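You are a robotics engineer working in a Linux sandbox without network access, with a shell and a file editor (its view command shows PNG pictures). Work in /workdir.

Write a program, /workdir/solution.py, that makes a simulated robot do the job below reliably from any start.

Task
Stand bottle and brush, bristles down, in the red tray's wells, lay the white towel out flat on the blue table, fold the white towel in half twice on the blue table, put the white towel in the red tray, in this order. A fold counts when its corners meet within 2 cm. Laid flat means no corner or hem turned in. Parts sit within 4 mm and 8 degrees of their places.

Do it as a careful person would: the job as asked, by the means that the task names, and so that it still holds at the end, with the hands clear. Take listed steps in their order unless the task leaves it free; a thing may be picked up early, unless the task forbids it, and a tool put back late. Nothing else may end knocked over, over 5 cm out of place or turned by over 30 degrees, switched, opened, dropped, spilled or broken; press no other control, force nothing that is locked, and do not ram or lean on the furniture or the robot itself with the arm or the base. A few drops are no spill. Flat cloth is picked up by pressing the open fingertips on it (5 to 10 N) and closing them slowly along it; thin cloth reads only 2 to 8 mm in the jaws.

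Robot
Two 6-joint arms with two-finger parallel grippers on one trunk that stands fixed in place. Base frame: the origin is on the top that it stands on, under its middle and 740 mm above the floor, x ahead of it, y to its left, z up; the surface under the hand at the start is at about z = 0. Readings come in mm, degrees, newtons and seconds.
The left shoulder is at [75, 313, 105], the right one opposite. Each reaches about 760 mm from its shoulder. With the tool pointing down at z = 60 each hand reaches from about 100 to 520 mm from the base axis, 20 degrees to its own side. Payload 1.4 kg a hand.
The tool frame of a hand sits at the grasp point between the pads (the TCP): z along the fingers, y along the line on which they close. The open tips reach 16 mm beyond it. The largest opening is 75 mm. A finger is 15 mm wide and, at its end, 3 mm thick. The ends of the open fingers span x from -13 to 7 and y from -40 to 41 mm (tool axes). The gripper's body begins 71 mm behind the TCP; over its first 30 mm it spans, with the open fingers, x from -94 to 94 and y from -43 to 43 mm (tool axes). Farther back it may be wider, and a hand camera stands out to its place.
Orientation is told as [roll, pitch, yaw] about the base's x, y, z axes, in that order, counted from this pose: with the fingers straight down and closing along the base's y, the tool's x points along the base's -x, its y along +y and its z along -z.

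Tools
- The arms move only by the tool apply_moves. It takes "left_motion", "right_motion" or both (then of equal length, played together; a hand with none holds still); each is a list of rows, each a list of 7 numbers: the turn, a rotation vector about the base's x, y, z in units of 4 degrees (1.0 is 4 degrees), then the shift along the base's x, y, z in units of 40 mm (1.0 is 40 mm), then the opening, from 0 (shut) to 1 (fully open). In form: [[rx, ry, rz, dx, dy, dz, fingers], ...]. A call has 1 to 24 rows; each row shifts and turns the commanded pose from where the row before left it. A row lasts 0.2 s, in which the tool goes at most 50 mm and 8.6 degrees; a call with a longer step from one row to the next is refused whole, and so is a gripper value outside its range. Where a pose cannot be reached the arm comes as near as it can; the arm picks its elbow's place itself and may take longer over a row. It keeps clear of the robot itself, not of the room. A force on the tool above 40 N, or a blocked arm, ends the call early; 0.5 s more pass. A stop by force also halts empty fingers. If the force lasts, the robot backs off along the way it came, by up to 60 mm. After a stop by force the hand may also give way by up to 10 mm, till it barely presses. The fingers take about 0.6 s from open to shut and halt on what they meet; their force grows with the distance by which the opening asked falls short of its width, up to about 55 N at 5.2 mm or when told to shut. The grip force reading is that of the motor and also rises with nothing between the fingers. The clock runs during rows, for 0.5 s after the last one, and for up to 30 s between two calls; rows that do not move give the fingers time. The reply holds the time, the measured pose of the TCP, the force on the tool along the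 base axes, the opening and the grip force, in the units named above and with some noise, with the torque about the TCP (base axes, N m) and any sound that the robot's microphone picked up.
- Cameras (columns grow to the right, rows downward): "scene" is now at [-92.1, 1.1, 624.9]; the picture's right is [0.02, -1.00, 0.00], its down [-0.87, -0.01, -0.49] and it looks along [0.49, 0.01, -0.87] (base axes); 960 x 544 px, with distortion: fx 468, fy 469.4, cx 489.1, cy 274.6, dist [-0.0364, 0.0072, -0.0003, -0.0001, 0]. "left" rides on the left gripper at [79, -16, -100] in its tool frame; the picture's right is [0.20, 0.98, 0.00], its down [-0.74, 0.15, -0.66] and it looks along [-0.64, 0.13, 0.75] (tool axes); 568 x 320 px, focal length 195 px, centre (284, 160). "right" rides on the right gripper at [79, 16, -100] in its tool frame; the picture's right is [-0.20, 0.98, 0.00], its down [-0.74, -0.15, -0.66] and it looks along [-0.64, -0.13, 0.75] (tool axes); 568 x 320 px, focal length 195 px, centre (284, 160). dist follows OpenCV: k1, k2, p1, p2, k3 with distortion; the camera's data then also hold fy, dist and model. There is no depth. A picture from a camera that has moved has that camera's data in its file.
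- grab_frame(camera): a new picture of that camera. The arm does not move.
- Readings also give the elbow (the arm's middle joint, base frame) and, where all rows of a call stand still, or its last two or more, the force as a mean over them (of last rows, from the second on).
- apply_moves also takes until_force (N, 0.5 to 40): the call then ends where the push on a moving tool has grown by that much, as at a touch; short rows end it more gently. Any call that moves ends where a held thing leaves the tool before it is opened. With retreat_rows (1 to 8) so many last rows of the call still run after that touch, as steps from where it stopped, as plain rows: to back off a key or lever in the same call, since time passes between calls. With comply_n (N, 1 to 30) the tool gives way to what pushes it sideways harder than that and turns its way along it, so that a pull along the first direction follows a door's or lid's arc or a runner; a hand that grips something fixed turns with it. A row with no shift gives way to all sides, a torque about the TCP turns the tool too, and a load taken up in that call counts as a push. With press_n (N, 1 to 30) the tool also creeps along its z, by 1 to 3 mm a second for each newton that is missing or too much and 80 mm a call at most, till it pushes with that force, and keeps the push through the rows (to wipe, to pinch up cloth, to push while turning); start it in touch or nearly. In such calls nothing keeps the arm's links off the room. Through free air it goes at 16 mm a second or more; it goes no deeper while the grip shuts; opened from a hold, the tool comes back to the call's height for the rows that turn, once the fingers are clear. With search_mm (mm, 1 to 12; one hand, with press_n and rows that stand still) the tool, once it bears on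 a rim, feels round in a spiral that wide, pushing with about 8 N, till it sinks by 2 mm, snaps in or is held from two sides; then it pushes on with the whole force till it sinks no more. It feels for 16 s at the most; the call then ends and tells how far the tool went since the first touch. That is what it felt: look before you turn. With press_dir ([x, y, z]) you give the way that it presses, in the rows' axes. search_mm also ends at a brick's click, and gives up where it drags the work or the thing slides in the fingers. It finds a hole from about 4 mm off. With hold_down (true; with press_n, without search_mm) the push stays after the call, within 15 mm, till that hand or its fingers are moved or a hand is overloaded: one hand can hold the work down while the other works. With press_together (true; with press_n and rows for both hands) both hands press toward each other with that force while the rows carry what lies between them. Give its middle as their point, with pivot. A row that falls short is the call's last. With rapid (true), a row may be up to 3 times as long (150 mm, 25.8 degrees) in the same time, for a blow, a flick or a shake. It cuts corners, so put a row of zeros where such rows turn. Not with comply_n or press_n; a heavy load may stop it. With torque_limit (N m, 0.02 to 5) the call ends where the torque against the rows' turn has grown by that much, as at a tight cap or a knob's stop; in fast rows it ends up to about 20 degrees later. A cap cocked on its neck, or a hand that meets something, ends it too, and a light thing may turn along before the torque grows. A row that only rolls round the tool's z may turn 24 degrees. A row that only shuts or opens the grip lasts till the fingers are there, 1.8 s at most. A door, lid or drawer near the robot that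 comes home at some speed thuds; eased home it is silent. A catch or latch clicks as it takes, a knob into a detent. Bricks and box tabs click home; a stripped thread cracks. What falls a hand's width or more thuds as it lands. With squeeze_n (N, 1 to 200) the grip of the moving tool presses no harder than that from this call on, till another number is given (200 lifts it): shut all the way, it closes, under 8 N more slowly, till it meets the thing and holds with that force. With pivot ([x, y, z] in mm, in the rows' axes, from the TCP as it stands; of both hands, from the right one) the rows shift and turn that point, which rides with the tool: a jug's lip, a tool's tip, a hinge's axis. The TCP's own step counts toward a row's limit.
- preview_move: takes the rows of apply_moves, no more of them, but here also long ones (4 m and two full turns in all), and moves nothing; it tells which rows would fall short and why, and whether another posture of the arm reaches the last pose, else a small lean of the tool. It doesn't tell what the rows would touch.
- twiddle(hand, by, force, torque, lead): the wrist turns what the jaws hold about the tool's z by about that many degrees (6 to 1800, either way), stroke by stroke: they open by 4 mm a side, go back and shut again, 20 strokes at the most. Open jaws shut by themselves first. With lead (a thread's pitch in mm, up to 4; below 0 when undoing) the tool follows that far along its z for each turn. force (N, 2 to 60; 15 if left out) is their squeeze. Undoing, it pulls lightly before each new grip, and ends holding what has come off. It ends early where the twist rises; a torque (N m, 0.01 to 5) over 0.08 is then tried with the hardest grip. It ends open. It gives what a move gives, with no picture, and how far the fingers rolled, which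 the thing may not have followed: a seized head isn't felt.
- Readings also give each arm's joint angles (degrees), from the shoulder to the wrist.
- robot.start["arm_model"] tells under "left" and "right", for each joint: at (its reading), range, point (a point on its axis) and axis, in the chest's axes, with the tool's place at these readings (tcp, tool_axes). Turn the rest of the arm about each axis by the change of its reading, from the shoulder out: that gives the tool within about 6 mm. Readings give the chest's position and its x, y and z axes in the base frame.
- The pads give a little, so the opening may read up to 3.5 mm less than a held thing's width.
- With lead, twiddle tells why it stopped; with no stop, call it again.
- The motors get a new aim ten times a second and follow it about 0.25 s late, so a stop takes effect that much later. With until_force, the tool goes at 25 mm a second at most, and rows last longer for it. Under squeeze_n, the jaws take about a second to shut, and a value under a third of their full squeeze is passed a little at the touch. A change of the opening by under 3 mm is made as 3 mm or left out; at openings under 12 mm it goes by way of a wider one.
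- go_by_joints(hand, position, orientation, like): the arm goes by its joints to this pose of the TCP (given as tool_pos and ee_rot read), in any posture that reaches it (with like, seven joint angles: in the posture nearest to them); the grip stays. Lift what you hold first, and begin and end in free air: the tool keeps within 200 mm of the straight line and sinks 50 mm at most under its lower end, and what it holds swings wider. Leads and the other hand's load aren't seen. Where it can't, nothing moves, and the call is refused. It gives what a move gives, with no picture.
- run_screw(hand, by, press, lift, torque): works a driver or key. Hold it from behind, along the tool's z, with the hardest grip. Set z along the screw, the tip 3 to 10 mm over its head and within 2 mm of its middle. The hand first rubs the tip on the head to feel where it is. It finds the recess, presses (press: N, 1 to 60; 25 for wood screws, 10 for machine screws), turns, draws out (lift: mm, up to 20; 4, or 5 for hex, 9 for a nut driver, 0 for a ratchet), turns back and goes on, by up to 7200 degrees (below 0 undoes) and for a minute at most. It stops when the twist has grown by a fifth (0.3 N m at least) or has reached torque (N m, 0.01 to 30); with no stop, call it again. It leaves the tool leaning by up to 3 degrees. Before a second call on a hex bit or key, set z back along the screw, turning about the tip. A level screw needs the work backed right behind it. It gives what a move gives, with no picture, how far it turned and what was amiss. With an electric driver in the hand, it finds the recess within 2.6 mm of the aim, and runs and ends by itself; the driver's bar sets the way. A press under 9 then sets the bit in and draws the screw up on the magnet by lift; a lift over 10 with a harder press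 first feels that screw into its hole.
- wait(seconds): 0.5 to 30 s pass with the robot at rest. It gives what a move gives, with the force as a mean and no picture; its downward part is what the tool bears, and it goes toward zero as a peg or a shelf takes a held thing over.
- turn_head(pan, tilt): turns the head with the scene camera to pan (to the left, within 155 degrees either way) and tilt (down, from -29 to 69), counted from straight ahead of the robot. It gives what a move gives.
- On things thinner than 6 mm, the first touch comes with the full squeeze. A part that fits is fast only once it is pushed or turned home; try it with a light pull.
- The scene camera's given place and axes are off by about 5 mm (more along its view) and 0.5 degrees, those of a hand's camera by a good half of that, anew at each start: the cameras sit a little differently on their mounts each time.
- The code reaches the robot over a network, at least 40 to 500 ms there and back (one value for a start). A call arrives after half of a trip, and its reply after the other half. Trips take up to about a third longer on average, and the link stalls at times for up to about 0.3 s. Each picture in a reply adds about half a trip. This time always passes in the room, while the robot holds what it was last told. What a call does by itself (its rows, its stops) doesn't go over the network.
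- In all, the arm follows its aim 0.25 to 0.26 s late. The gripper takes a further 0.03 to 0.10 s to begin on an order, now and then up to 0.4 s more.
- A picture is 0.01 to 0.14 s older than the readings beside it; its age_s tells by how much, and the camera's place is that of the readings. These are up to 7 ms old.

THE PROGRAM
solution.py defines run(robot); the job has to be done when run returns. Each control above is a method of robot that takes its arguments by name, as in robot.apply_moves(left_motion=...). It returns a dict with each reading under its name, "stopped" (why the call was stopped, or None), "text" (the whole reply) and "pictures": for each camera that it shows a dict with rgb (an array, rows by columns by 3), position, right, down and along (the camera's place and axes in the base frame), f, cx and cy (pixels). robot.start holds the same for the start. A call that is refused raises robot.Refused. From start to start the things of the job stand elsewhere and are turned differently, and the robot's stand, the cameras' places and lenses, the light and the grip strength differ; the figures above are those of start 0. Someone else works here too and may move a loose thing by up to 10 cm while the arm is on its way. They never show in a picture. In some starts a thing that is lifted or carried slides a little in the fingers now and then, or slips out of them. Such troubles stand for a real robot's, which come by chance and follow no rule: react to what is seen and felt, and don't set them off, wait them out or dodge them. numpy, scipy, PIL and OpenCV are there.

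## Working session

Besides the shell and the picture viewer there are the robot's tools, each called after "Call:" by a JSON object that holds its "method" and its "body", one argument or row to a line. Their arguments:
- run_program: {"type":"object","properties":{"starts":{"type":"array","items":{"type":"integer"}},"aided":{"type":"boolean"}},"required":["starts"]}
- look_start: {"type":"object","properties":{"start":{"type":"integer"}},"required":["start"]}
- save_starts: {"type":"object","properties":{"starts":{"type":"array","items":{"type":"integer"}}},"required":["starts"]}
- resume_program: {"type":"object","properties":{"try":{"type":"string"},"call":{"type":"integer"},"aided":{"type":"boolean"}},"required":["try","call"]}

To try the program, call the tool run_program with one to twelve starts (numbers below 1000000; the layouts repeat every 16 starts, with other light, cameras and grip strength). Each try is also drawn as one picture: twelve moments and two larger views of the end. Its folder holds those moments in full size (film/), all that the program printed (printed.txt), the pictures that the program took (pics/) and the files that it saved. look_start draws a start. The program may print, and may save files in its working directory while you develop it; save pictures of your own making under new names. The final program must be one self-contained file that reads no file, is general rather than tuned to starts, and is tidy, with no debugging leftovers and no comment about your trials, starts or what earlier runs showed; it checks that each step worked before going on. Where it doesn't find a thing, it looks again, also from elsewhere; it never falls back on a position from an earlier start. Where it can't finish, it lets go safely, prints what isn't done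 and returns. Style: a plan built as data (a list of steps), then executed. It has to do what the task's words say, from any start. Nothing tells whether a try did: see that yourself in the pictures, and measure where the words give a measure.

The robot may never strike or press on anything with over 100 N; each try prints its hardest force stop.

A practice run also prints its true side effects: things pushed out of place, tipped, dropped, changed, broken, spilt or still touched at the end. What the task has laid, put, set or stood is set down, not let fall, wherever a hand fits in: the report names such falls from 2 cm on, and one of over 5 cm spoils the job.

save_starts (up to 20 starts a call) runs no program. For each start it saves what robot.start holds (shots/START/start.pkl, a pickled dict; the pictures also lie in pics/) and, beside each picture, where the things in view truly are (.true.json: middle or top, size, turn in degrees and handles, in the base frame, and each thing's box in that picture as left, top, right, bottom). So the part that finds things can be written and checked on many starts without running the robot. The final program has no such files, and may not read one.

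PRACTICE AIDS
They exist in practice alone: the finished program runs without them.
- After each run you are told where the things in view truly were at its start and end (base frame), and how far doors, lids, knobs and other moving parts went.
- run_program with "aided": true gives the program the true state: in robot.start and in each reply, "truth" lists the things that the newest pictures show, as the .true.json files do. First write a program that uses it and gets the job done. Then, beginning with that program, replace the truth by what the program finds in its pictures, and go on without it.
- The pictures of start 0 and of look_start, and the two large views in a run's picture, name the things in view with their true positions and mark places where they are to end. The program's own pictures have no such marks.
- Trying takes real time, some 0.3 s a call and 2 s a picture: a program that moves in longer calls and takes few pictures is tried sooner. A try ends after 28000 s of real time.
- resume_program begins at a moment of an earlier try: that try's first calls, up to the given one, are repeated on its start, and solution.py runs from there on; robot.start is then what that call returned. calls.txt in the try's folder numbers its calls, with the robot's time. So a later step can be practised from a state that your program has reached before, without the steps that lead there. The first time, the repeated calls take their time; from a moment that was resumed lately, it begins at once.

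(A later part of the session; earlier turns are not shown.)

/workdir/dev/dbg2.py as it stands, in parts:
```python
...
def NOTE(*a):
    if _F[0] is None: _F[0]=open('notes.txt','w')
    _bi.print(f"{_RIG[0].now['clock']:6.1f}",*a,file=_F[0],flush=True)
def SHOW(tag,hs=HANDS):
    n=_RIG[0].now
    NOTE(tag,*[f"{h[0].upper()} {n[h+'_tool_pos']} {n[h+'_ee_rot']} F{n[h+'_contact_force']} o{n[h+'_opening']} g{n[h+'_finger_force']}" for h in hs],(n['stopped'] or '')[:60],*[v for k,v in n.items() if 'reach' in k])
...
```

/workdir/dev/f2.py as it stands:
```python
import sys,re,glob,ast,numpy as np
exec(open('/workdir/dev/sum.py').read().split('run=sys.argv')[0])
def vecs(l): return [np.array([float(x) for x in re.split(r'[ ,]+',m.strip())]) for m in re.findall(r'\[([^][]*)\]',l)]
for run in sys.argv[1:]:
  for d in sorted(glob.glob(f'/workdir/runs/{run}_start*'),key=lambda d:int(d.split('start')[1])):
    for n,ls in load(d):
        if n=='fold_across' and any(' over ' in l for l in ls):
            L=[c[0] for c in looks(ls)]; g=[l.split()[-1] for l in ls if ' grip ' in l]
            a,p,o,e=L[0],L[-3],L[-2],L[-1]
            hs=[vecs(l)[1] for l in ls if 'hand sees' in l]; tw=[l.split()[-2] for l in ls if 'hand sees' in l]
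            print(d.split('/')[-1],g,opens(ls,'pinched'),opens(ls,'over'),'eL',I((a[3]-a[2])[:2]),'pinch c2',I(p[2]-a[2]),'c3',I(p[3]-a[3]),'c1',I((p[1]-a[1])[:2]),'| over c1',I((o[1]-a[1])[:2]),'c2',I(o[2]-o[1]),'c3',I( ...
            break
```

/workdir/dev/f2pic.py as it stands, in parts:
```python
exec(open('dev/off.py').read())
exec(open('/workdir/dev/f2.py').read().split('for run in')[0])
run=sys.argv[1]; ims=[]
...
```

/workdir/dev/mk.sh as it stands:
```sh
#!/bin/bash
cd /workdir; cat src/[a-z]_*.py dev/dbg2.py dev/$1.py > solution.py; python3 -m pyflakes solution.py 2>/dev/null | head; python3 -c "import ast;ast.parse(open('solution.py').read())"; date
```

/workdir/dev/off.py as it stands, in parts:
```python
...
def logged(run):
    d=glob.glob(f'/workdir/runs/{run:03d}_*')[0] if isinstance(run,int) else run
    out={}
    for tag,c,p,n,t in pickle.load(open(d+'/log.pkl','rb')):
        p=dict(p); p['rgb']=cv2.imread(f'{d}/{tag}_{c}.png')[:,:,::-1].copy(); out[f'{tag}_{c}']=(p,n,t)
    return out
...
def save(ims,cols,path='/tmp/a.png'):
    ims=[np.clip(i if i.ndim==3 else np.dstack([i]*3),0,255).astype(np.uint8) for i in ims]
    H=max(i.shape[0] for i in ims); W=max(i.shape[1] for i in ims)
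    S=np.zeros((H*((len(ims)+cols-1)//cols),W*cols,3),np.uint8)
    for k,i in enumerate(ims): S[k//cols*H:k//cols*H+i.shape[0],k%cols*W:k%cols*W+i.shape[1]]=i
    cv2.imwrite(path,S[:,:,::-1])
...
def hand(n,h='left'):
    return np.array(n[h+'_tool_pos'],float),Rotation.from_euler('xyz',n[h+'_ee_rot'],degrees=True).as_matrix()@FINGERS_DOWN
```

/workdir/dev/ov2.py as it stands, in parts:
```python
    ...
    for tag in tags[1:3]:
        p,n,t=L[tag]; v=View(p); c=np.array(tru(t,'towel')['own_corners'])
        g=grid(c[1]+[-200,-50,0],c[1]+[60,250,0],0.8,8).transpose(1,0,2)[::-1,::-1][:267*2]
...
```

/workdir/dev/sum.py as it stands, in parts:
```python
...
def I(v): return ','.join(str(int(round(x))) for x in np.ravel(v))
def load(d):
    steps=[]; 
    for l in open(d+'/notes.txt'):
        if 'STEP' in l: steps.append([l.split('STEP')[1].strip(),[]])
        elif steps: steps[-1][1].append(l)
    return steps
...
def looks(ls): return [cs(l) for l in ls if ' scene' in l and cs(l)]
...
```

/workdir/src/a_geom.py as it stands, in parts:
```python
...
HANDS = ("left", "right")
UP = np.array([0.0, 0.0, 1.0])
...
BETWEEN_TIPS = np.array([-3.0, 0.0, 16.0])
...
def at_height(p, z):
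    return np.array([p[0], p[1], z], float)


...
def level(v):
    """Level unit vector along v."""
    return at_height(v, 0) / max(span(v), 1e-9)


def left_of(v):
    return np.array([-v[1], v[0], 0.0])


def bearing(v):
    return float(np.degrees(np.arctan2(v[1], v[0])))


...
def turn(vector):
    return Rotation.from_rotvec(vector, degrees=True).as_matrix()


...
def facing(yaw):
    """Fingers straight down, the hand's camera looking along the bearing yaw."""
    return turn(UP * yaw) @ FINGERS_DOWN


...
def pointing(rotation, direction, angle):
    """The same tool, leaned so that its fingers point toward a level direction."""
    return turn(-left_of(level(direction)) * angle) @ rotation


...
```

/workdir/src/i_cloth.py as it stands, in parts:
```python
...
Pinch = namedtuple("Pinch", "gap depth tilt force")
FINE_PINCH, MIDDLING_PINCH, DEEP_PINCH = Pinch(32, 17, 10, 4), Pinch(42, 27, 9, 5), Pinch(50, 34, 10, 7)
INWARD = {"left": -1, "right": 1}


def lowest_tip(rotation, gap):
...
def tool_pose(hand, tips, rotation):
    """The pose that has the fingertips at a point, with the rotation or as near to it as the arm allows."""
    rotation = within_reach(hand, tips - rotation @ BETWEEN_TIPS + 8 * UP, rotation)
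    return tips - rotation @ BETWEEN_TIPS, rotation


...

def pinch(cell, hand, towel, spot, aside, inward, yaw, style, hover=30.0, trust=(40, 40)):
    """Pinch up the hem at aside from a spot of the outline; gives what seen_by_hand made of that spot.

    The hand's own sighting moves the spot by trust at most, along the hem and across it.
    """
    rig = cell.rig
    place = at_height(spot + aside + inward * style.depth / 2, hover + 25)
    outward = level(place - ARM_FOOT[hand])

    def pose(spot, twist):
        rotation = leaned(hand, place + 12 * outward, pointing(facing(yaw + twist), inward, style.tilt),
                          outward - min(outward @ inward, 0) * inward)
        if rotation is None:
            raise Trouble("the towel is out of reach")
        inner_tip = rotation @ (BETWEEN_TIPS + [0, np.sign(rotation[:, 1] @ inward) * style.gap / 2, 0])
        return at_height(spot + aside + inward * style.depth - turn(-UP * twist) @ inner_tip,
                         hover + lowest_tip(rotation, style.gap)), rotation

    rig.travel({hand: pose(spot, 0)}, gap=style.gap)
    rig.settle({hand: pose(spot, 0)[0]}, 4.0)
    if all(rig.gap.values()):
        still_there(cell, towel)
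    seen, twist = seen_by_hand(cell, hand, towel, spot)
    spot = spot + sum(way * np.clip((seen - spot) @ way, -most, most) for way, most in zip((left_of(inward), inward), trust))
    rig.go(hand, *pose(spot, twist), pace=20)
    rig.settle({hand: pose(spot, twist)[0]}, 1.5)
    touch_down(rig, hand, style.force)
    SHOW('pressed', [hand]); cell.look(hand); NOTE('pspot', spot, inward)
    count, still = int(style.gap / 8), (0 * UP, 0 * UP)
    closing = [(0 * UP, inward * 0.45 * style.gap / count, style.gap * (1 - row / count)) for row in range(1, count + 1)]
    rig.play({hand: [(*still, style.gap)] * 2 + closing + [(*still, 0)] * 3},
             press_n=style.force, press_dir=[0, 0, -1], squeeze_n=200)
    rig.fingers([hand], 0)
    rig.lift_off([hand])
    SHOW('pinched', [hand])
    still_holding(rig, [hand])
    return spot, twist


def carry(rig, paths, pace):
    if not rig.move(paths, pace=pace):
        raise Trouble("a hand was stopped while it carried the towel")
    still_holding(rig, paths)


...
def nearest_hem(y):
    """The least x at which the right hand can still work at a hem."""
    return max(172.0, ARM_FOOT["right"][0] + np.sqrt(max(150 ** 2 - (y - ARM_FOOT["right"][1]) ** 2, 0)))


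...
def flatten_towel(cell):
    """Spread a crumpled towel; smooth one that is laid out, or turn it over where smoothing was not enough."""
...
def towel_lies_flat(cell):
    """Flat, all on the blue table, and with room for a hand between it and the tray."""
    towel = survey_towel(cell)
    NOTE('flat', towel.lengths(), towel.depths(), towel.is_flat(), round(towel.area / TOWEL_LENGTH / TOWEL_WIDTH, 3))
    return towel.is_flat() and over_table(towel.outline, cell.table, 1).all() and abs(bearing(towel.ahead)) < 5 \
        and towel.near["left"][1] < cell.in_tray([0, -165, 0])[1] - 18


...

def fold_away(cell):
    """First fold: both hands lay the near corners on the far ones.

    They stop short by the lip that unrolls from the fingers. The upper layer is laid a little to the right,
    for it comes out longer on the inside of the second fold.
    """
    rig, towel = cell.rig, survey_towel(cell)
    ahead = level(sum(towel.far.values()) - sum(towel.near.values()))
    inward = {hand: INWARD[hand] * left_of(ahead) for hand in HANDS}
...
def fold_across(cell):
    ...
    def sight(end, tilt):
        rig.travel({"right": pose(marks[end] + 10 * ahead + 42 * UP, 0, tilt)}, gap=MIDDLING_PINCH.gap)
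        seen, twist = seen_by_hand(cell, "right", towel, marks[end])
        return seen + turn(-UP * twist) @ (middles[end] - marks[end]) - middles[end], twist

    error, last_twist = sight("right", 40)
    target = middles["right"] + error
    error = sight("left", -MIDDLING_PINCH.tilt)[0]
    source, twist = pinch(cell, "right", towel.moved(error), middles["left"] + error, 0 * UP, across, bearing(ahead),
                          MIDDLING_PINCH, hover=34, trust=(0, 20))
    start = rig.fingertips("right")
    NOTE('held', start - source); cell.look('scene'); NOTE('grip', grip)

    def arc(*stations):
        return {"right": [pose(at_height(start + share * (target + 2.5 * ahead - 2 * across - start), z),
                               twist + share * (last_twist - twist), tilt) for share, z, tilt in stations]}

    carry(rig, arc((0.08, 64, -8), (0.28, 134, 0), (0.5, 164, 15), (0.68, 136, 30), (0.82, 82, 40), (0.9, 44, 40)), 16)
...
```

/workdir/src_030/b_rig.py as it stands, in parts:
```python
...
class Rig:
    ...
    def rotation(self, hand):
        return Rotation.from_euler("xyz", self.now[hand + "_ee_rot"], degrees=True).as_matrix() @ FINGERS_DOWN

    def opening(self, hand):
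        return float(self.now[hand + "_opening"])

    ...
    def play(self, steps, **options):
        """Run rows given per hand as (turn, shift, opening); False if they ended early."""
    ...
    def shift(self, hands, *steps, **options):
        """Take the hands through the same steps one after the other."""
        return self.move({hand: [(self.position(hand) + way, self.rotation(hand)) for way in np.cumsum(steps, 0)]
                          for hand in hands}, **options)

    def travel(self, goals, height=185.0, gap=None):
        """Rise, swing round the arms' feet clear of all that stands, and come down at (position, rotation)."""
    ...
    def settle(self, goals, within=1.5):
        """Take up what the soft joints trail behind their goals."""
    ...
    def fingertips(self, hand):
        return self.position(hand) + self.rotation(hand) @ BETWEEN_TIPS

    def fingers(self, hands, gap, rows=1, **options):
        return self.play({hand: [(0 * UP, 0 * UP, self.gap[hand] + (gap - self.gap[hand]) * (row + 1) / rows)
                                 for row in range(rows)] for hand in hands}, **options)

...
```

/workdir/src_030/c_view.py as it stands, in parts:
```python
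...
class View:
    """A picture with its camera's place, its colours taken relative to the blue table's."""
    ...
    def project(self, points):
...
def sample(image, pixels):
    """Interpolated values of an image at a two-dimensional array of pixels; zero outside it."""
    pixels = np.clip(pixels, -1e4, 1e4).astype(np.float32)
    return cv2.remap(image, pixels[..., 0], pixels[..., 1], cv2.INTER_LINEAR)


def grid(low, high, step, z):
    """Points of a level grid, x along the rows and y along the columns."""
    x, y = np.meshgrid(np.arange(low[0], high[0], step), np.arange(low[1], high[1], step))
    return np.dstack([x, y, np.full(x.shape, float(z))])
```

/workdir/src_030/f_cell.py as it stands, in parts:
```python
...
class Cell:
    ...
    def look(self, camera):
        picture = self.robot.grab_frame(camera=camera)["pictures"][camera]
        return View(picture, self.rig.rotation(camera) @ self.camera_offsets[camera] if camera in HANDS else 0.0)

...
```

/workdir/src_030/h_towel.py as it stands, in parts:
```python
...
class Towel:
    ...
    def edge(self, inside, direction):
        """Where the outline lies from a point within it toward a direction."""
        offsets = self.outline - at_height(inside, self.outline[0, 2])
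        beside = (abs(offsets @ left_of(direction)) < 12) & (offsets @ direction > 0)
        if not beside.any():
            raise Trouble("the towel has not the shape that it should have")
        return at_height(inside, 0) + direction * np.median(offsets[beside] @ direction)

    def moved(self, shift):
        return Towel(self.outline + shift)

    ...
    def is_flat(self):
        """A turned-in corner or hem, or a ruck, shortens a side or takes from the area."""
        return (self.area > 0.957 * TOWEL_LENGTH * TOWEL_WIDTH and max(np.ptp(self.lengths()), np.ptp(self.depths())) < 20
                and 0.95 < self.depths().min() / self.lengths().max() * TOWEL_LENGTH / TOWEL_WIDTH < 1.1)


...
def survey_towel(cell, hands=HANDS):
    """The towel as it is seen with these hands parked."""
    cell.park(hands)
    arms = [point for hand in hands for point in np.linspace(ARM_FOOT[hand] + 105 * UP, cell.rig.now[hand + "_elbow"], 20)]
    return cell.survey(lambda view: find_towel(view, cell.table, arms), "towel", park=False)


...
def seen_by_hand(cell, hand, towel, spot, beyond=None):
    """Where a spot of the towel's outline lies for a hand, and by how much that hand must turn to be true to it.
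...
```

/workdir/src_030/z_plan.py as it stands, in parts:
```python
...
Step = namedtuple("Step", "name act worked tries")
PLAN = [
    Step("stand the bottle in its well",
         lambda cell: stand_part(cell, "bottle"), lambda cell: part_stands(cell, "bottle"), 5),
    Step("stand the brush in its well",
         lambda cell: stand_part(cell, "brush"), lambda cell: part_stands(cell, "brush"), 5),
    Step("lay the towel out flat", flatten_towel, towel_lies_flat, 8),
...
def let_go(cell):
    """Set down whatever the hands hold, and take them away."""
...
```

View /tmp/a.png

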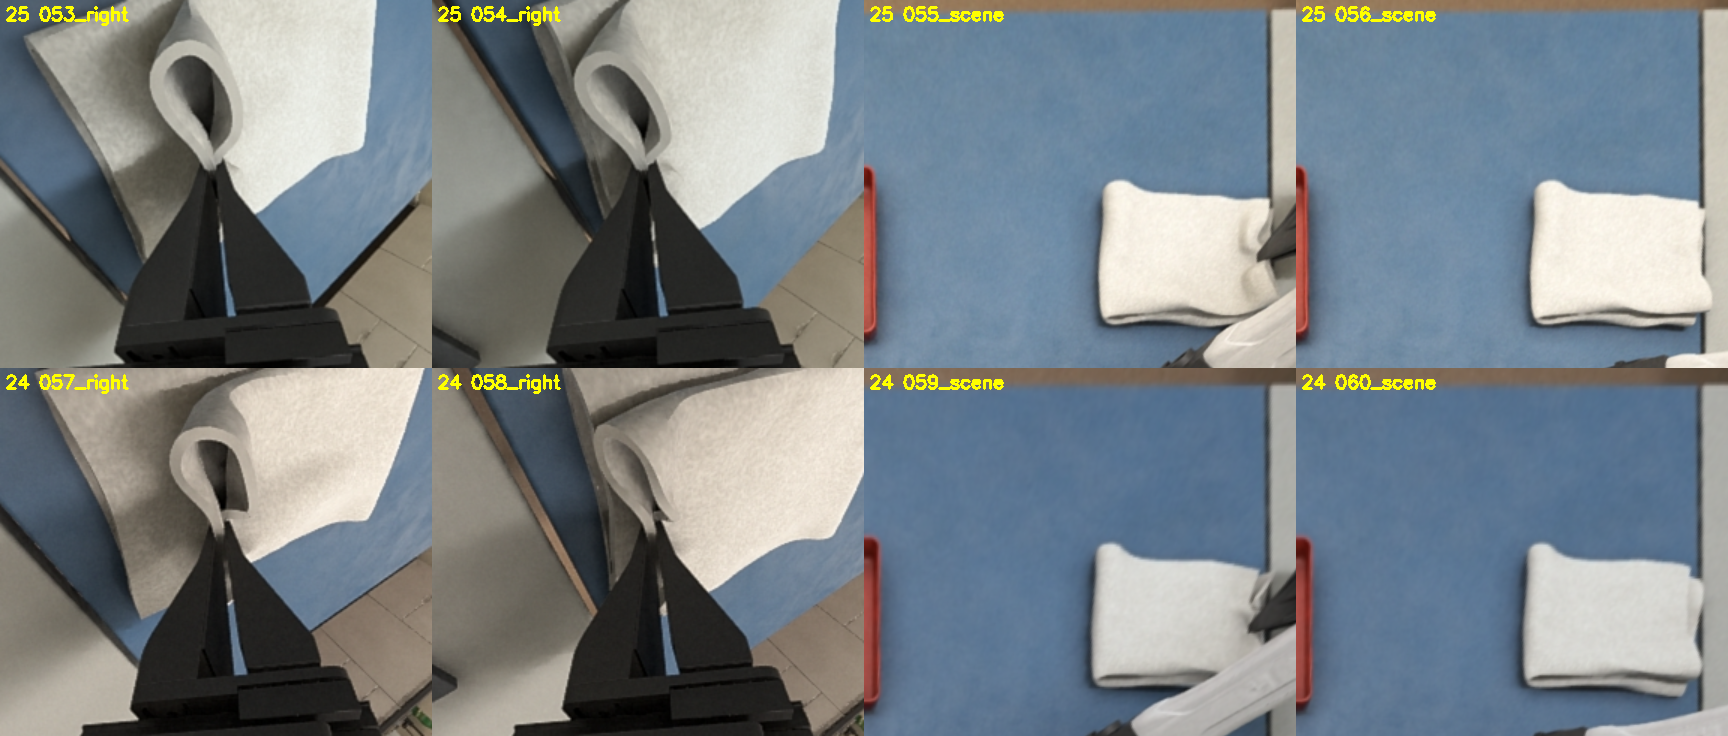

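```bash
cd /workdir && cat > dev/pr.py <<'E'
exec(open('dev/off.py').read())
exec(open('/workdir/dev/f2.py').read().split('for run in')[0])
ims=[]; rows=[]
for run in sys.argv[1].split(','):
  for d in sorted(glob.glob(f'/workdir/runs/{run}_start*'),key=lambda d:int(d.split('start')[1])):
    s=d.split('start')[1]; LG=logged(d)
    for n,ls in load(d):
        if n=='fold_away' and any(' over ' in l for l in ls):
            e=looks(ls)[-1][0]; a=looks(ls)[0][0]
            idx={('left',0):None}
            order=np.argsort(a[:,0]); near=sorted(order[:2],key=lambda i:-a[i,1]); far=sorted(order[2:],key=lambda i:-a[i,1])
            for k,h in enumerate(HANDS):
                j=[i for i,l in enumerate(ls) if 'pressed '+h[0].upper() in l][-1]
                tag=ls[j+1].split()[2]+'_'+h; p,nw,t=LG[tag]; v=View(p); pos,R=hand(nw,h)
                gap=nw[h+'_opening']; spot,inw=vecs(ls[j+2])
                tips=[pos+R@(BETWEEN_TIPS+[0,sg*gap/2,0]) for sg in(1,-1)]; tips.sort(key=lambda q:q@inw)
                z=tips[1][2]+2
                g=grid(tips[1]-[45,60,0],tips[1]+[35,60,0],0.4,z).transpose(1,0,2)[::-1,::-1]
                im=np.dstack([sample(v.rgb[...,c],v.project(g)) for c in range(3)]); im=np.ascontiguousarray(im)
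                er=e[near[k]]-e[far[k]]
                cv2.putText(im,f'{s}{h[0]} {I(er[:2])} g{gap:.0f} z{tips[1][2]:.0f}',(5,20),0,.6,(255,255,0),2)
                cv2.line(im,(0,int(35/.4)+int(17/.4)),(300,int(35/.4)+int(17/.4)),(255,0,0),1); cv2.circle(im,(150,87),3,(0,255,0),-1)
                ims.append((k,er[0],im))
            break
ims.sort(key=lambda q:q[:2])
save([q[2] for q in ims],6)
E
python3 dev/pr.py 031 && echo ok
```

```text
ok
```

View /tmp/a.png

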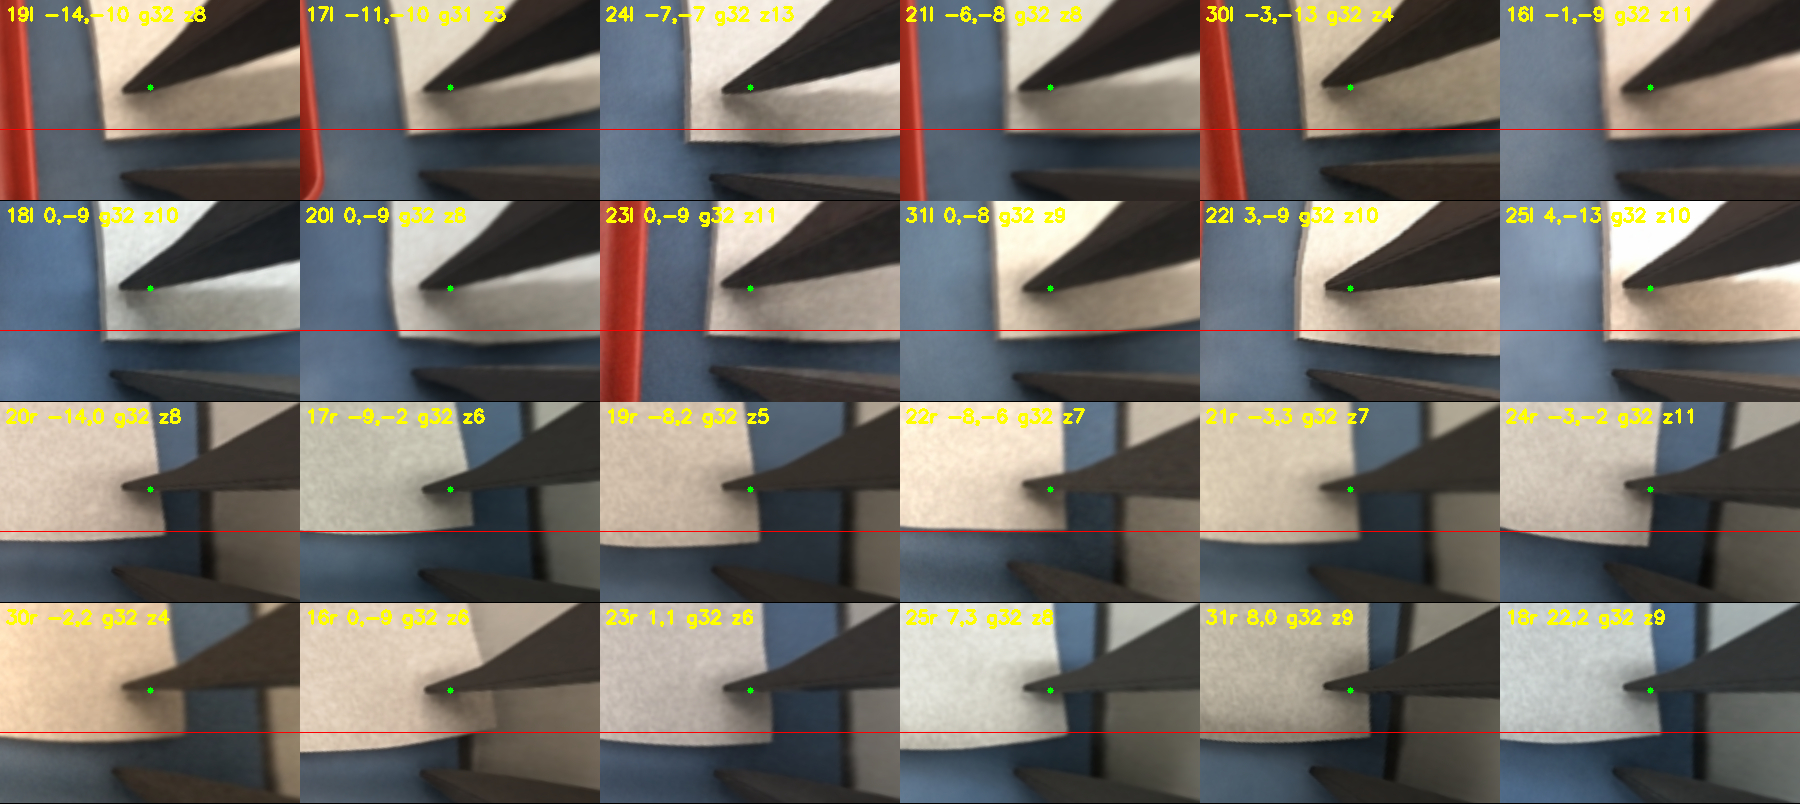

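```bash
cd /workdir && cat > dev/pr2.py <<'E'
exec(open('dev/off.py').read())
exec(open('/workdir/dev/f2.py').read().split('for run in')[0])
ims=[]; rows=[]
for run in sys.argv[1].split(','):
  for d in sorted(glob.glob(f'/workdir/runs/{run}_start*'),key=lambda d:int(d.split('start')[1])):
    s=d.split('start')[1]; LG=logged(d)
    for n,ls in load(d):
        if n=='fold_away' and any(' over ' in l for l in ls):
            e=looks(ls)[-1][0]; a=looks(ls)[0][0]; o=looks(ls)[-2][0]
            order=np.argsort(a[:,0]); near=sorted(order[:2],key=lambda i:-a[i,1]); far=sorted(order[2:],key=lambda i:-a[i,1])
            for k,h in enumerate(HANDS):
                tag=[l.split()[2]+'_'+h for l in ls if ' look ' in l and l.split()[3]==h][int(sys.argv[2])]; p,nw,t=LG[tag]; v=View(p); pos,R=hand(nw,h)
                c=v.project(pos+R@BETWEEN_TIPS).astype(int)
                im=p['rgb'][c[1]-55:c[1]+35,c[0]-60:c[0]+60].astype(np.float32); im=np.clip(im/np.percentile(im,97),0,1)**1.6*255
                im=np.ascontiguousarray(cv2.resize(im,None,fx=2.5,fy=2.5,interpolation=cv2.INTER_CUBIC))
                er=e[near[k]]-e[far[k]]
                cv2.putText(im,f'{s}{h[0]} {I(er[:2])} ov {I(o[near[k]]-o[far[k]])}',(5,20),0,.6,(255,0,0),2)
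                ims.append((k,er[0],im))
            break
ims.sort(key=lambda q:q[:2])
save([q[2] for q in ims],6)
E
python3 dev/pr2.py 031 -1 && echo ok
```

```text
ok
```

View /tmp/a.png

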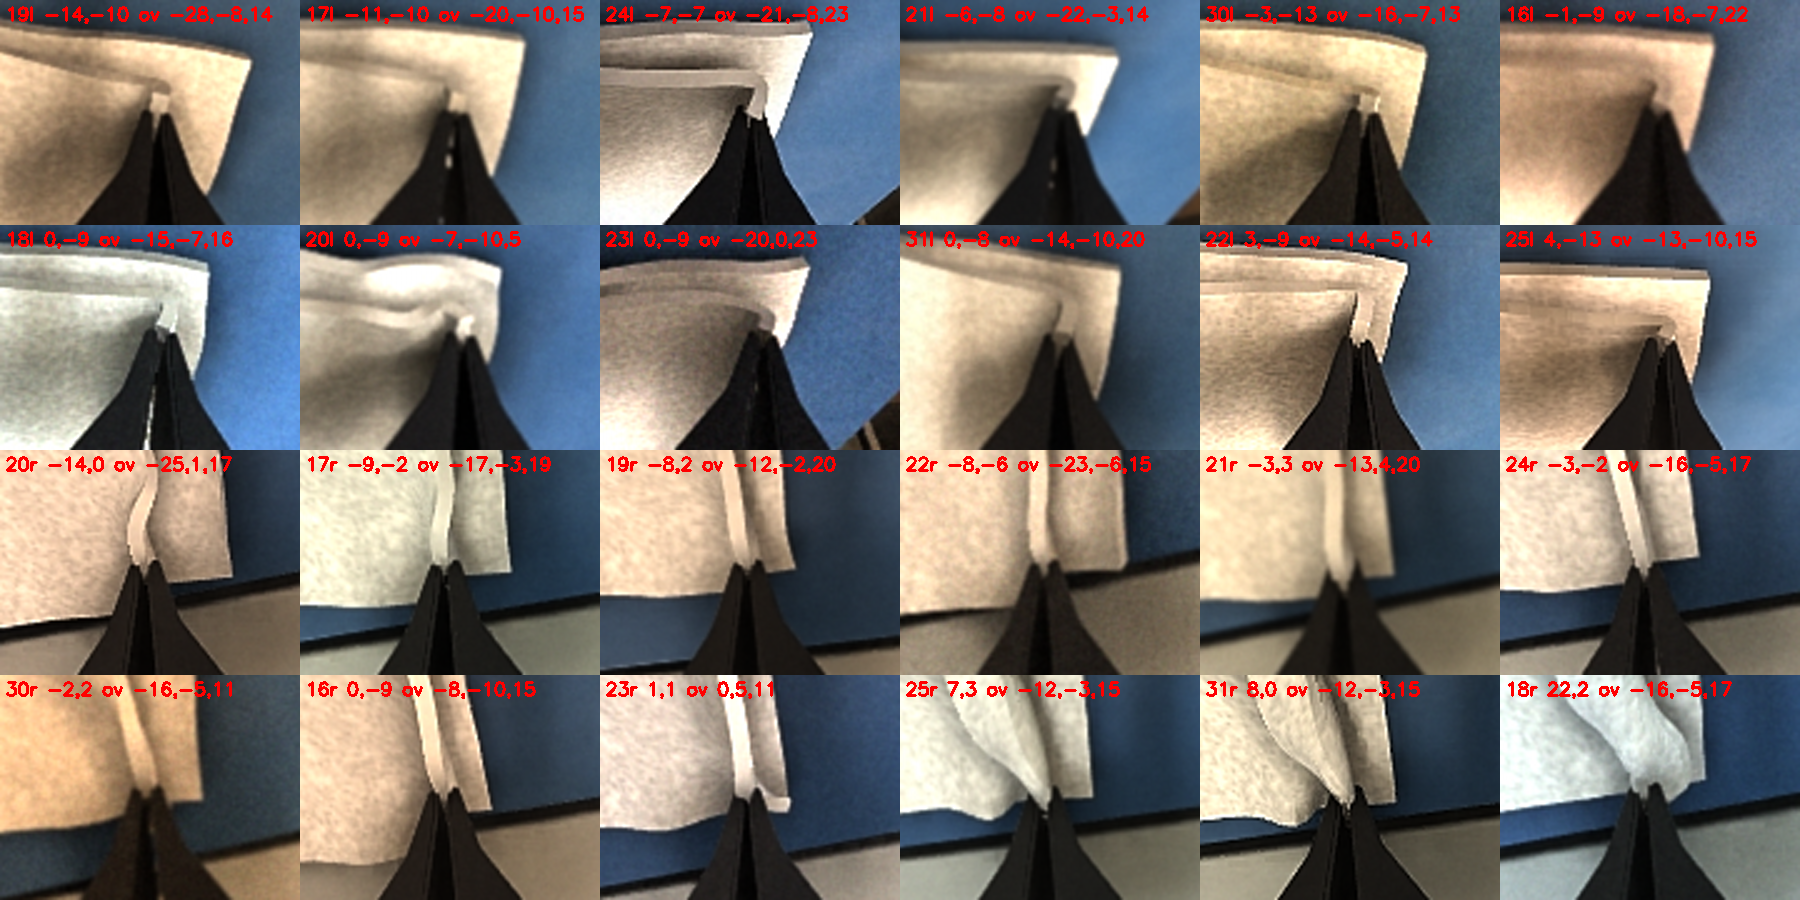

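```bash
cd /workdir && for s in 18 20 19; do echo == $s; awk '/STEP fold_away/{f=1} /STEP draw/{f=0} f' runs/031_start$s/notes.txt | grep -E "pinched|pressed|corner|tips|held|sag" | cut -c8-130; done; python3 dev/seq.py 031 4 18:fold_away:s2,s3,r-3,r-2 25:fold_away:s2,s3,r-3,r-2 && echo ok
```

```text
== 18
pressed L [181.8, -17.6, 22.5] [10.0, -0.3, -89.9] F[0.0, -1.1, 6.6] o32.3 g0.1 
pinched L [194.8, -19.9, 26.9] [10.4, -0.8, -89.7] F[0.2, 0.1, 3.6] o2.6 g39.4 
pressed R [168.1, -440.1, 21.8] [9.6, -0.1, -91.4] F[-0.7, -0.9, 7.2] o32.3 g0.2 
pinched R [183.1, -437.1, 28.6] [9.8, 1.1, -91.4] F[-0.5, -0.1, 0.4] o2.6 g40.7 
held left [ 15.7 -18.5  11.5]
held right [17.3 12.4 12.8]
corner left [473.5 -13.2   0. ] [-15.5  -0.5   0. ]
corner right [ 461.9 -458.3    0. ] [ 49.5 -50.    0. ]
corner left [458.  -13.7   0. ] [ 1. -1.  0.]
corner right [ 461.9 -458.3    0. ] [-13.    3.5   0. ]
tips [445.5 -37.8  18.8] [ 438.8 -445.8   18.7]
== 20
pressed L [172.7, -36.2, 20.8] [9.7, -0.5, -89.0] F[0.1, -1.5, 4.4] o31.8 g0.0 
pinched L [187.8, -35.0, 24.7] [10.4, -0.3, -89.0] F[-0.6, 0.4, 3.3] o2.7 g38.4 
pressed R [186.0, -429.6, 20.5] [10.1, -0.2, -90.5] F[-0.4, 0.0, 7.2] o32.1 g0.0 
pinched R [198.2, -425.2, 34.4] [10.0, 1.0, -90.6] F[-0.1, -0.9, -1.1] o2.7 g20.0 
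held left [ 16.  -16.7   9.4]
held right [14.9 14.  18.6]
corner left [463.2 -25.2   0. ] [-8. -8.  0.]
corner right [ 473.5 -445.8    0. ] [-12.5  -3.    0. ]
corner left [455.2 -33.2   0. ] [ 1. -2.  0.]
corner right [ 461.  -448.8    0. ] [ 7.  -1.5  0. ]
tips [442.7 -58.5  17.6] [ 456.2 -440.8   16.6]
== 19
pressed L [206.6, -25.8, 20.8] [9.8, -1.0, -84.9] F[0.1, -0.6, 6.1] o31.5 g0.0 
pinched L [220.4, -22.2, 30.7] [10.3, -0.5, -84.8] F[-1.4, 3.1, -0.7] o2.3 g57.4 
pressed R [234.3, -419.0, 18.3] [9.6, 0.3, -90.6] F[0.6, -0.5, 7.2] o32.0 g0.0 
pinched R [248.3, -412.6, 22.9] [10.1, 1.9, -90.4] F[-1.2, -1.4, 1.7] o2.6 g41.7 
held left [ 16.2 -12.8  14.8]
held right [16.7 15.3  7.1]
corner left [438.7 -11.8   0. ] [3.5 4.  0. ]
corner right [ 463.4 -418.7    0. ] [ 4.5 -9.5  0. ]
corner left [442.2  -7.8   0. ] [2. 0. 0.]
corner right [ 467.9 -428.2    0. ] [1.5 3.  0. ]
tips [431.5 -33.   19.6] [ 458.7 -416.6   19.8]
ok
```

View /tmp/a.png

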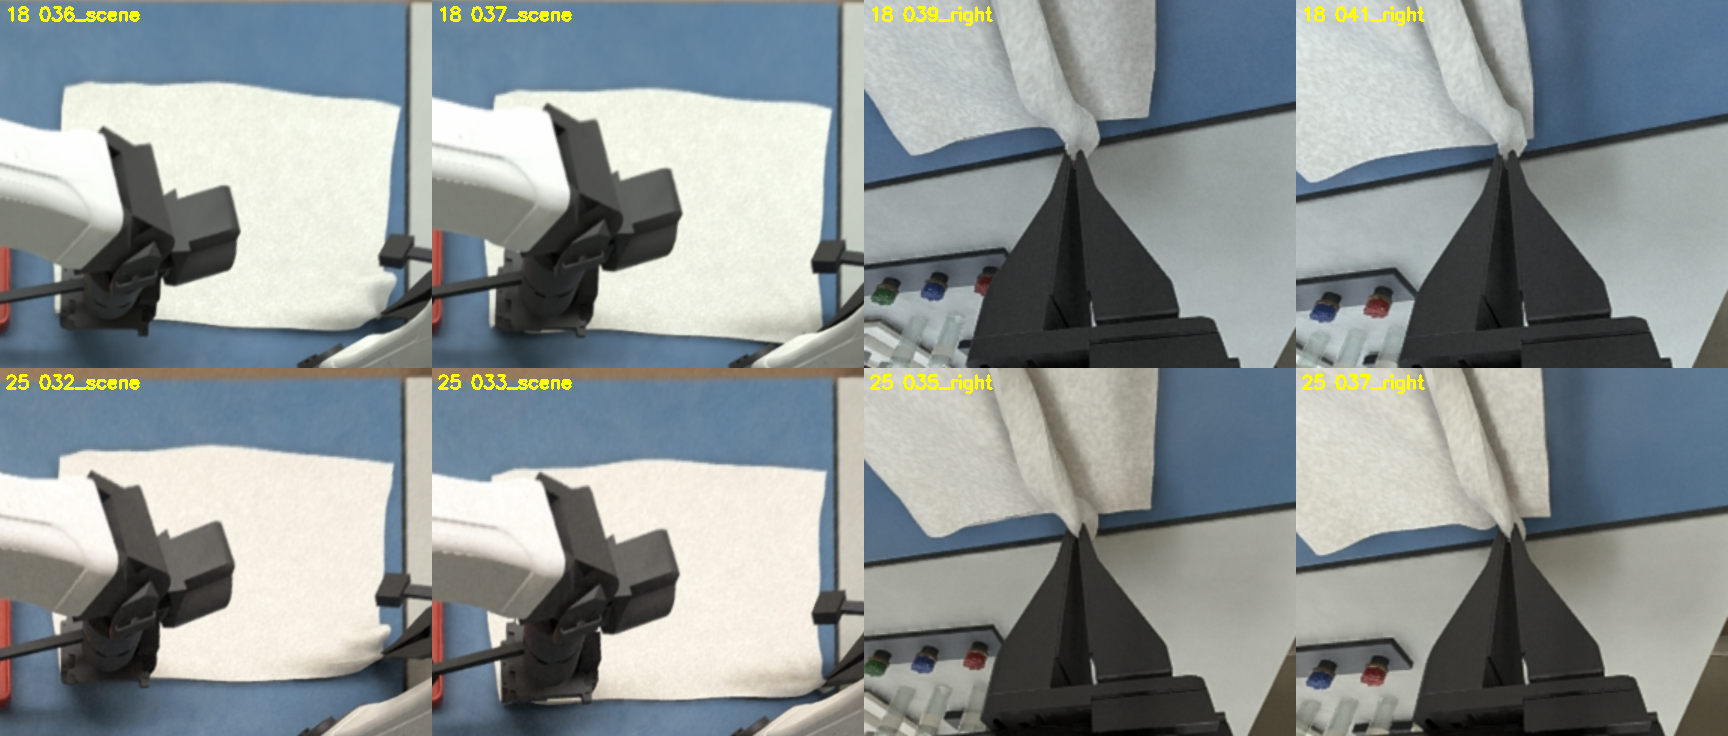

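```bash
cd /workdir && cat > dev/pr3.py <<'E'
exec(open('dev/off.py').read())
exec(open('/workdir/dev/f2.py').read().split('for run in')[0])
out=[]
for run in sys.argv[1].split(','):
  for d in sorted(glob.glob(f'/workdir/runs/{run}_start*'),key=lambda d:int(d.split('start')[1])):
    s=d.split('start')[1]
    for n,ls in load(d):
        if n=='fold_away' and any(' over ' in l for l in ls):
            L=[c[0] for c in looks(ls)]; a,p,u,o,e=L[0],L[-4],L[-3],L[-2],L[-1]
            order=np.argsort(a[:,0]); near=sorted(order[:2],key=lambda i:-a[i,1]); far=sorted(order[2:],key=lambda i:-a[i,1])
            for k,h in enumerate(HANDS):
                N,F=near[k],far[k]
                op=[re.findall(r' o(\S+) g(\S+)',l)[0] for l in ls if 'pinched '+h[0].upper() in l][-1]
                pr=[l for l in ls if 'pressed '+h[0].upper() in l][-1]
                out.append((k,(e[N]-e[F]-o[N]+o[F])[0],f"{run} {s}{h[0]} unroll {I((e[N]-e[F]-o[N]+o[F])[0])} err {I((e[N]-e[F])[:2])} pinch N {I(p[N]-a[N])} F {I((p[F]-a[F])[:2])} short {I((a[F]-a[N]-u[F]+u[N])[0])} pull {I((u-p)[N,0])} o{op[0]} g{op[1]} Fz {vecs(pr)[2][2]} z {vecs(pr)[0][2]} x {vecs(pr)[0][0]:.0f} W {I((a[F]-a[N])[0])}"))
            break
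for o in sorted(out): print(o[2])
E
python3 dev/pr3.py 030,031
```

```text
031 20l unroll 7 err 0,-9 pinch N 16,0,7 F -2,0 short 9 pull -28 o2.7 g38.4 Fz 4.4 z 20.8 x 173 W 293
031 17l unroll 9 err -11,-10 pinch N 12,0,9 F -2,-1 short 9 pull -28 o2.6 g37.3 Fz 4.8 z 16.4 x 184 W 297
030 15l unroll 13 err 0,-8 pinch N 21,-2,9 F -4,0 short 14 pull -27 o2.2 g44.3 Fz 6.3 z 21.7 x 227 W 298
031 30l unroll 13 err -3,-13 pinch N 18,2,9 F 1,1 short 6 pull -56 o2.3 g58.8 Fz 6.4 z 17.4 x 234 W 290
030 2l unroll 14 err -8,-4 pinch N 17,2,12 F -2,4 short 10 pull -33 o2.5 g35.1 Fz 5.4 z 22.5 x 196 W 295
031 19l unroll 14 err -14,-10 pinch N 13,2,12 F -3,3 short 10 pull -70 o2.3 g57.4 Fz 6.1 z 20.8 x 207 W 296
031 24l unroll 14 err -7,-7 pinch N 13,-4,19 F -14,3 short 12 pull -21 o1.6 g31.4 Fz 5.5 z 25.5 x 184 W 297
031 31l unroll 14 err 0,-8 pinch N 17,-2,13 F -1,3 short 9 pull -78 o2.4 g48.7 Fz 7.4 z 21.9 x 243 W 292
030 10l unroll 15 err 2,-11 pinch N 17,1,17 F -5,5 short 10 pull -70 o2.6 g22.6 Fz 5.7 z 22.8 x 231 W 294
031 18l unroll 15 err 0,-9 pinch N 17,-4,8 F -1,-3 short 12 pull -17 o2.6 g39.4 Fz 6.6 z 22.5 x 182 W 296
030 3l unroll 16 err 0,-13 pinch N 18,0,10 F -2,2 short 9 pull -57 o2.4 g39.1 Fz 6.0 z 20.7 x 232 W 294
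030 5l unroll 16 err -5,-5 pinch N 10,0,17 F 0,0 short 5 pull -46 o2.3 g45.2 Fz 6.5 z 21.5 x 221 W 289
030 7l unroll 16 err -8,1 pinch N 11,-6,16 F -20,9 short 13 pull -41 o2.0 g25.7 Fz 5.8 z 27.6 x 210 W 297
031 21l unroll 16 err -6,-8 pinch N 14,-1,7 F 0,0 short 6 pull -59 o2.5 g39.7 Fz 5.7 z 20.9 x 233 W 292
030 9l unroll 17 err -1,-8 pinch N 22,3,10 F -2,3 short 6 pull -45 o2.2 g54.9 Fz 6.2 z 23.0 x 221 W 291
031 16l unroll 17 err -1,-9 pinch N 20,1,9 F -6,3 short 15 pull -35 o2.2 g50.7 Fz 5.6 z 23.9 x 190 W 299
031 22l unroll 17 err 3,-9 pinch N 17,-1,11 F -7,1 short 12 pull -21 o2.4 g50.1 Fz 5.8 z 23.3 x 181 W 298
031 25l unroll 17 err 4,-13 pinch N 23,1,10 F 0,2 short 11 pull -36 o2.2 g43.8 Fz 4.6 z 23.1 x 207 W 294
031 23l unroll 20 err 0,-9 pinch N 17,-2,10 F -5,3 short 10 pull -34 o2.4 g45.8 Fz 4.7 z 23.8 x 211 W 295
030 8l unroll 21 err 1,-8 pinch N 13,-2,14 F -2,3 short 10 pull -36 o2.2 g54.5 Fz 5.1 z 24.3 x 220 W 293
030 11l unroll 23 err 6,-6 pinch N 17,-8,7 F -36,12 short 28 pull -33 o2.8 g41.6 Fz 5.1 z 25.0 x 214 W 298
030 0l unroll 43 err 24,-17 pinch N 18,-5,16 F -7,3 short 13 pull -59 o2.7 g55.3 Fz 5.0 z 22.5 x 258 W 295
031 23r unroll 1 err 1,1 pinch N 11,12,0 F -4,-2 short 7 pull -44 o1.6 g37.6 Fz 6.3 z 19.0 x 211 W 299
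031 19r unroll 4 err -8,2 pinch N 15,10,7 F -3,-1 short 8 pull -73 o2.6 g41.7 Fz 7.2 z 18.3 x 234 W 295
030 10r unroll 7 err -3,0 pinch N 15,8,8 F -2,0 short 4 pull -73 o2.3 g54.0 Fz 7.1 z 15.6 x 235 W 288
030 3r unroll 8 err -4,-1 pinch N 15,7,8 F -5,-3 short 11 pull -64 o2.4 g46.1 Fz 6.2 z 18.4 x 222 W 295
031 16r unroll 8 err 0,-9 pinch N 9,12,0 F -3,-3 short -1 pull -41 o2.6 g53.0 Fz 5.0 z 19.0 x 224 W 289
031 17r unroll 8 err -9,-2 pinch N 11,3,13 F -6,-1 short 13 pull -27 o2.2 g57.9 Fz 7.2 z 19.4 x 183 W 298
030 0r unroll 10 err -11,-3 pinch N 10,8,15 F -6,-2 short 12 pull -65 o2.4 g42.7 Fz 6.7 z 18.5 x 215 W 295
030 5r unroll 10 err -5,-4 pinch N 16,4,7 F -4,-3 short 11 pull -58 o2.3 g59.9 Fz 6.2 z 20.7 x 215 W 296
031 21r unroll 10 err -3,3 pinch N 12,13,13 F -15,-3 short 13 pull -57 o2.5 g54.9 Fz 6.9 z 20.4 x 224 W 297
030 15r unroll 11 err 2,-1 pinch N 11,9,15 F -10,0 short 15 pull -18 o2.4 g45.2 Fz 6.4 z 22.3 x 222 W 299
031 20r unroll 11 err -14,0 pinch N 13,6,16 F -6,-1 short 14 pull -26 o2.7 g20.0 Fz 7.2 z 20.5 x 186 W 299
030 11r unroll 12 err -3,-5 pinch N 15,10,14 F -5,7 short 15 pull -34 o2.2 g60.2 Fz 7.3 z 19.8 x 213 W 298
031 24r unroll 13 err -3,-2 pinch N 18,9,9 F -7,4 short 12 pull -22 o2.3 g54.2 Fz 5.2 z 24.2 x 187 W 298
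031 30r unroll 14 err -2,2 pinch N 11,10,5 F -2,-1 short 10 pull -52 o2.9 g28.4 Fz 6.8 z 16.7 x 238 W 294
030 7r unroll 15 err 3,2 pinch N 18,0,2 F -2,5 short 9 pull -54 o2.4 g53.7 Fz 6.8 z 18.9 x 219 W 295
031 22r unroll 15 err -8,-6 pinch N 13,6,12 F -6,1 short 13 pull -22 o2.4 g53.6 Fz 6.6 z 20.2 x 173 W 296
030 9r unroll 18 err 6,-1 pinch N 11,11,10 F -18,-6 short 26 pull -42 o2.6 g52.0 Fz 7.5 z 20.9 x 210 W 295
031 25r unroll 19 err 7,3 pinch N 12,10,8 F -35,-14 short 23 pull -34 o2.6 g54.9 Fz 6.8 z 21.1 x 208 W 292
031 31r unroll 20 err 8,0 pinch N 12,7,10 F -24,-9 short 24 pull -71 o2.6 g48.6 Fz 7.6 z 22.2 x 266 W 294
030 8r unroll 22 err 8,-1 pinch N 13,8,9 F -19,-5 short 27 pull -45 o2.7 g55.4 Fz 6.6 z 24.0 x 208 W 296
030 2r unroll 31 err 20,12 pinch N 13,10,20 F -6,-6 short 10 pull -34 o2.9 g43.5 Fz 7.2 z 21.4 x 210 W 293
031 18r unroll 38 err 22,2 pinch N 16,4,8 F -18,-3 short 12 pull -24 o2.6 g40.7 Fz 7.2 z 21.8 x 168 W 294
```

```bash
cd /workdir && python3 - <<'E'
p='src/i_cloth.py'; s=open(p).read()
def rep(a,b):
    global s
    assert s.count(a)==1,(s.count(a),a)
    s=s.replace(a,b)
rep('hover=30.0, trust=(40, 40)):','hover=30.0, trust=(40, 40), error=0.0):')
rep('''    The hand's own sighting moves the spot by trust at most, along the hem and across it.
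    """
    rig = cell.rig
''','''    The spot is moved by the error already known, then by the hand's own sighting: by trust at most, along the hem
    and across it.
    """
    rig, spot = cell.rig, spot + error
''')
rep('seen, twist = seen_by_hand(cell, hand, towel, spot)\n','seen, twist = seen_by_hand(cell, hand, towel.moved(error), spot)\n')
rep('''pinch(cell, "right", towel.moved(error), middles["left"] + error, 0 * UP, across, bearing(ahead),
                          MIDDLING_PINCH, hover=34, trust=(0, 20))''','''pinch(cell, "right", towel, middles["left"], 0 * UP, across, bearing(ahead), MIDDLING_PINCH,
                          hover=34, trust=(0, 20), error=error)''')
rep('''    count, still = int(style.gap / 8), (0 * UP, 0 * UP)''','''    count, still = int(style.gap / CLOSE[0]), (0 * UP, 0 * UP)''')
rep('INWARD = {"left": -1, "right": 1}\n','INWARD = {"left": -1, "right": 1}\nCLOSE = [8]\n')
rep('''    SHOW('pinched', [hand])
''','''    SHOW('pinched', [hand]); cell.look(hand)
''')
open(p,'w').write(s)
E
cat > dev/p5.py <<'E'
import random
PV=[(FINE_PINCH,13,8),(FINE_PINCH,22,8),(Pinch(32,17,17,4),18,8),(Pinch(26,12,12,4),18,8),(Pinch(32,17,10,2),18,8),(FINE_PINCH,18,3.5)]
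def pinch_trials(cell):
    rig=cell.rig; order=list(range(len(PV))); random.Random(rig.now['clock']).shuffle(order)
    for v in order+order:
        try:
            towel=survey_towel(cell)
            if not towel.is_flat() or min(c[0] for c in towel.near.values())<nearest_hem(towel.near['right'][1])+10:
                NOTE('resmooth')
                for _ in range(4):
                    flatten_towel(cell)
                    if towel_lies_flat(cell): break
                towel=survey_towel(cell)
            style,aside,CLOSE[0]=PV[v]; NOTE('PV',v); ahead=towel.ahead
            for hand in HANDS:
                pinch(cell,hand,towel,towel.near[hand],aside*INWARD[hand]*left_of(ahead),ahead,bearing(ahead)-90,style)
            cell.look('scene')
            P={h:rig.fingertips(h) for h in HANDS}; R={h:rig.rotation(h) for h in HANDS}
            def to(dx,z): carry(rig,{h:[tool_pose(h,at_height(P[h]+dx*ahead,z),facing(bearing(ahead)-90))] for h in HANDS},10)
            to(-22,20); NOTE('PULLED'); cell.look('left'); cell.look('right'); cell.look('scene')
            to(20,55); to(70,85); NOTE('RAISED'); cell.look('left'); cell.look('right')
            to(20,55); to(-20,16)
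            rig.play({hand: [(0 * UP, -4 * ahead, gap) for gap in (14, 28)] for hand in HANDS})
            rig.shift(HANDS, -14 * ahead + 6 * UP, 70 * UP, pace=12)
        except (Trouble, cell.robot.Refused) as t:
            NOTE('PVFAIL',t); let_go(cell)
        CLOSE[0]=8
    for _ in range(5):
        if towel_lies_flat(cell): break
        flatten_towel(cell)

def fold_trials(cell):
    rig, towel = cell.rig, survey_towel(cell)
    across = level(towel.far["right"] + towel.near["right"] - towel.far["left"] - towel.near["left"])
    rnd=random.Random(rig.now['clock'])
    ahead, grip = left_of(across), rnd.choice([70,90])
    marks, middles = {}, {}
    for hand, outward in (("left", -across), ("right", across)):
        crease = towel.edge(towel.near[hand] + 40 * ahead - 35 * outward, -ahead)
        marks[hand], middles[hand] = (towel.edge(crease + depth * ahead, outward) for depth in (20, grip))
    def pose(tips, twist, tilt):
        return tool_pose("right", tips, pointing(facing(bearing(ahead) + twist), -across, tilt))
    def sight(end, tilt):
        rig.travel({"right": pose(marks[end] + 10 * ahead + 42 * UP, 0, tilt)}, gap=MIDDLING_PINCH.gap)
        seen, twist = seen_by_hand(cell, "right", towel, marks[end])
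        return seen + turn(-UP * twist) @ (middles[end] - marks[end]) - middles[end], twist
    def c1():
        cell.look('scene'); c=np.array([x for x in cell.truth if 'towel' in x['name']][-1]['own_corners']); return c
    error, last_twist = sight("right", 40)
    target = middles["right"] + error
    C=c1(); ids=np.argsort(C[:,1])[:2]; base=at_height(C[ids].mean(0),0)
    error = sight("left", -MIDDLING_PINCH.tilt)[0]
    source, twist = pinch(cell, "right", towel, middles["left"], 0 * UP, across, bearing(ahead), MIDDLING_PINCH, hover=34, trust=(0, 20), error=error)
    start = rig.fingertips("right"); NOTE('grip', grip)
    head=[(0.08, 64, -8), (0.28, 134, 0)]
    V=[(head+[(0.5,164,15),(0.7,140,30),(0.85,94,40),(0.94,52,40)],14,0,40),
       (head+[(0.5,170,15),(0.72,160,30),(0.88,120,40),(0.97,70,40)],2,0,40),
       (head+[(0.5,185,15),(0.75,180,30),(0.92,135,40),(1.0,80,40)],2,0,40),
       (head+[(0.5,170,15),(0.72,160,30),(0.88,120,40),(0.97,70,40)],2,-14,40),
       (head+[(0.5,170,5),(0.72,160,10),(0.88,120,15),(0.97,70,15)],8,0,15),
       (head+[(0.5,164,15),(0.7,140,30),(0.85,94,40),(0.94,52,40)],2,0,40)]
    order=list(range(len(V))); rnd.shuffle(order)
    for n,v in enumerate(order):
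        st,short,tw,tl=V[v]; NOTE('FV',v)
        goal=target+at_height(c1()[ids].mean(0),0)-base
        def arc(*stations):
            return {"right": [pose(at_height(start + share * (goal+2.5*ahead - short * across - start), z), twist + share * (last_twist+tw - twist), tilt) for share, z, tilt in stations]}
        carry(rig, arc(*st), 16); cell.look('scene')
        carry(rig, arc((1.0,26,tl)), 10); rig.settle({"right": arc((1.0,26,tl))["right"][0][0]}, 2.0)
        NOTE('FOVER'); cell.look('scene')
        if n<len(V)-1:
            carry(rig, arc((0.9,80,30),(0.5,160,10),(0.2,110,0),(0.05,50,-8),(-0.03,22,-8),(0,22,-8)), 16)
    rig.fingers(["right"], 22, rows=2)
    rig.shift(["right"], 25 * across + 15 * UP, 10 * across + 55 * UP, pace=12)
    NOTE('FEND'); cell.look('scene')
PLAN[3:3]=[Step('a b towel',pinch_trials,lambda c:True,1)]
PLAN[6:]=[Step('a b towel',fold_trials,lambda c:True,1)]
E
bash dev/mk.sh p5
```

```text
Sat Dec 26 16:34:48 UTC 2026
```

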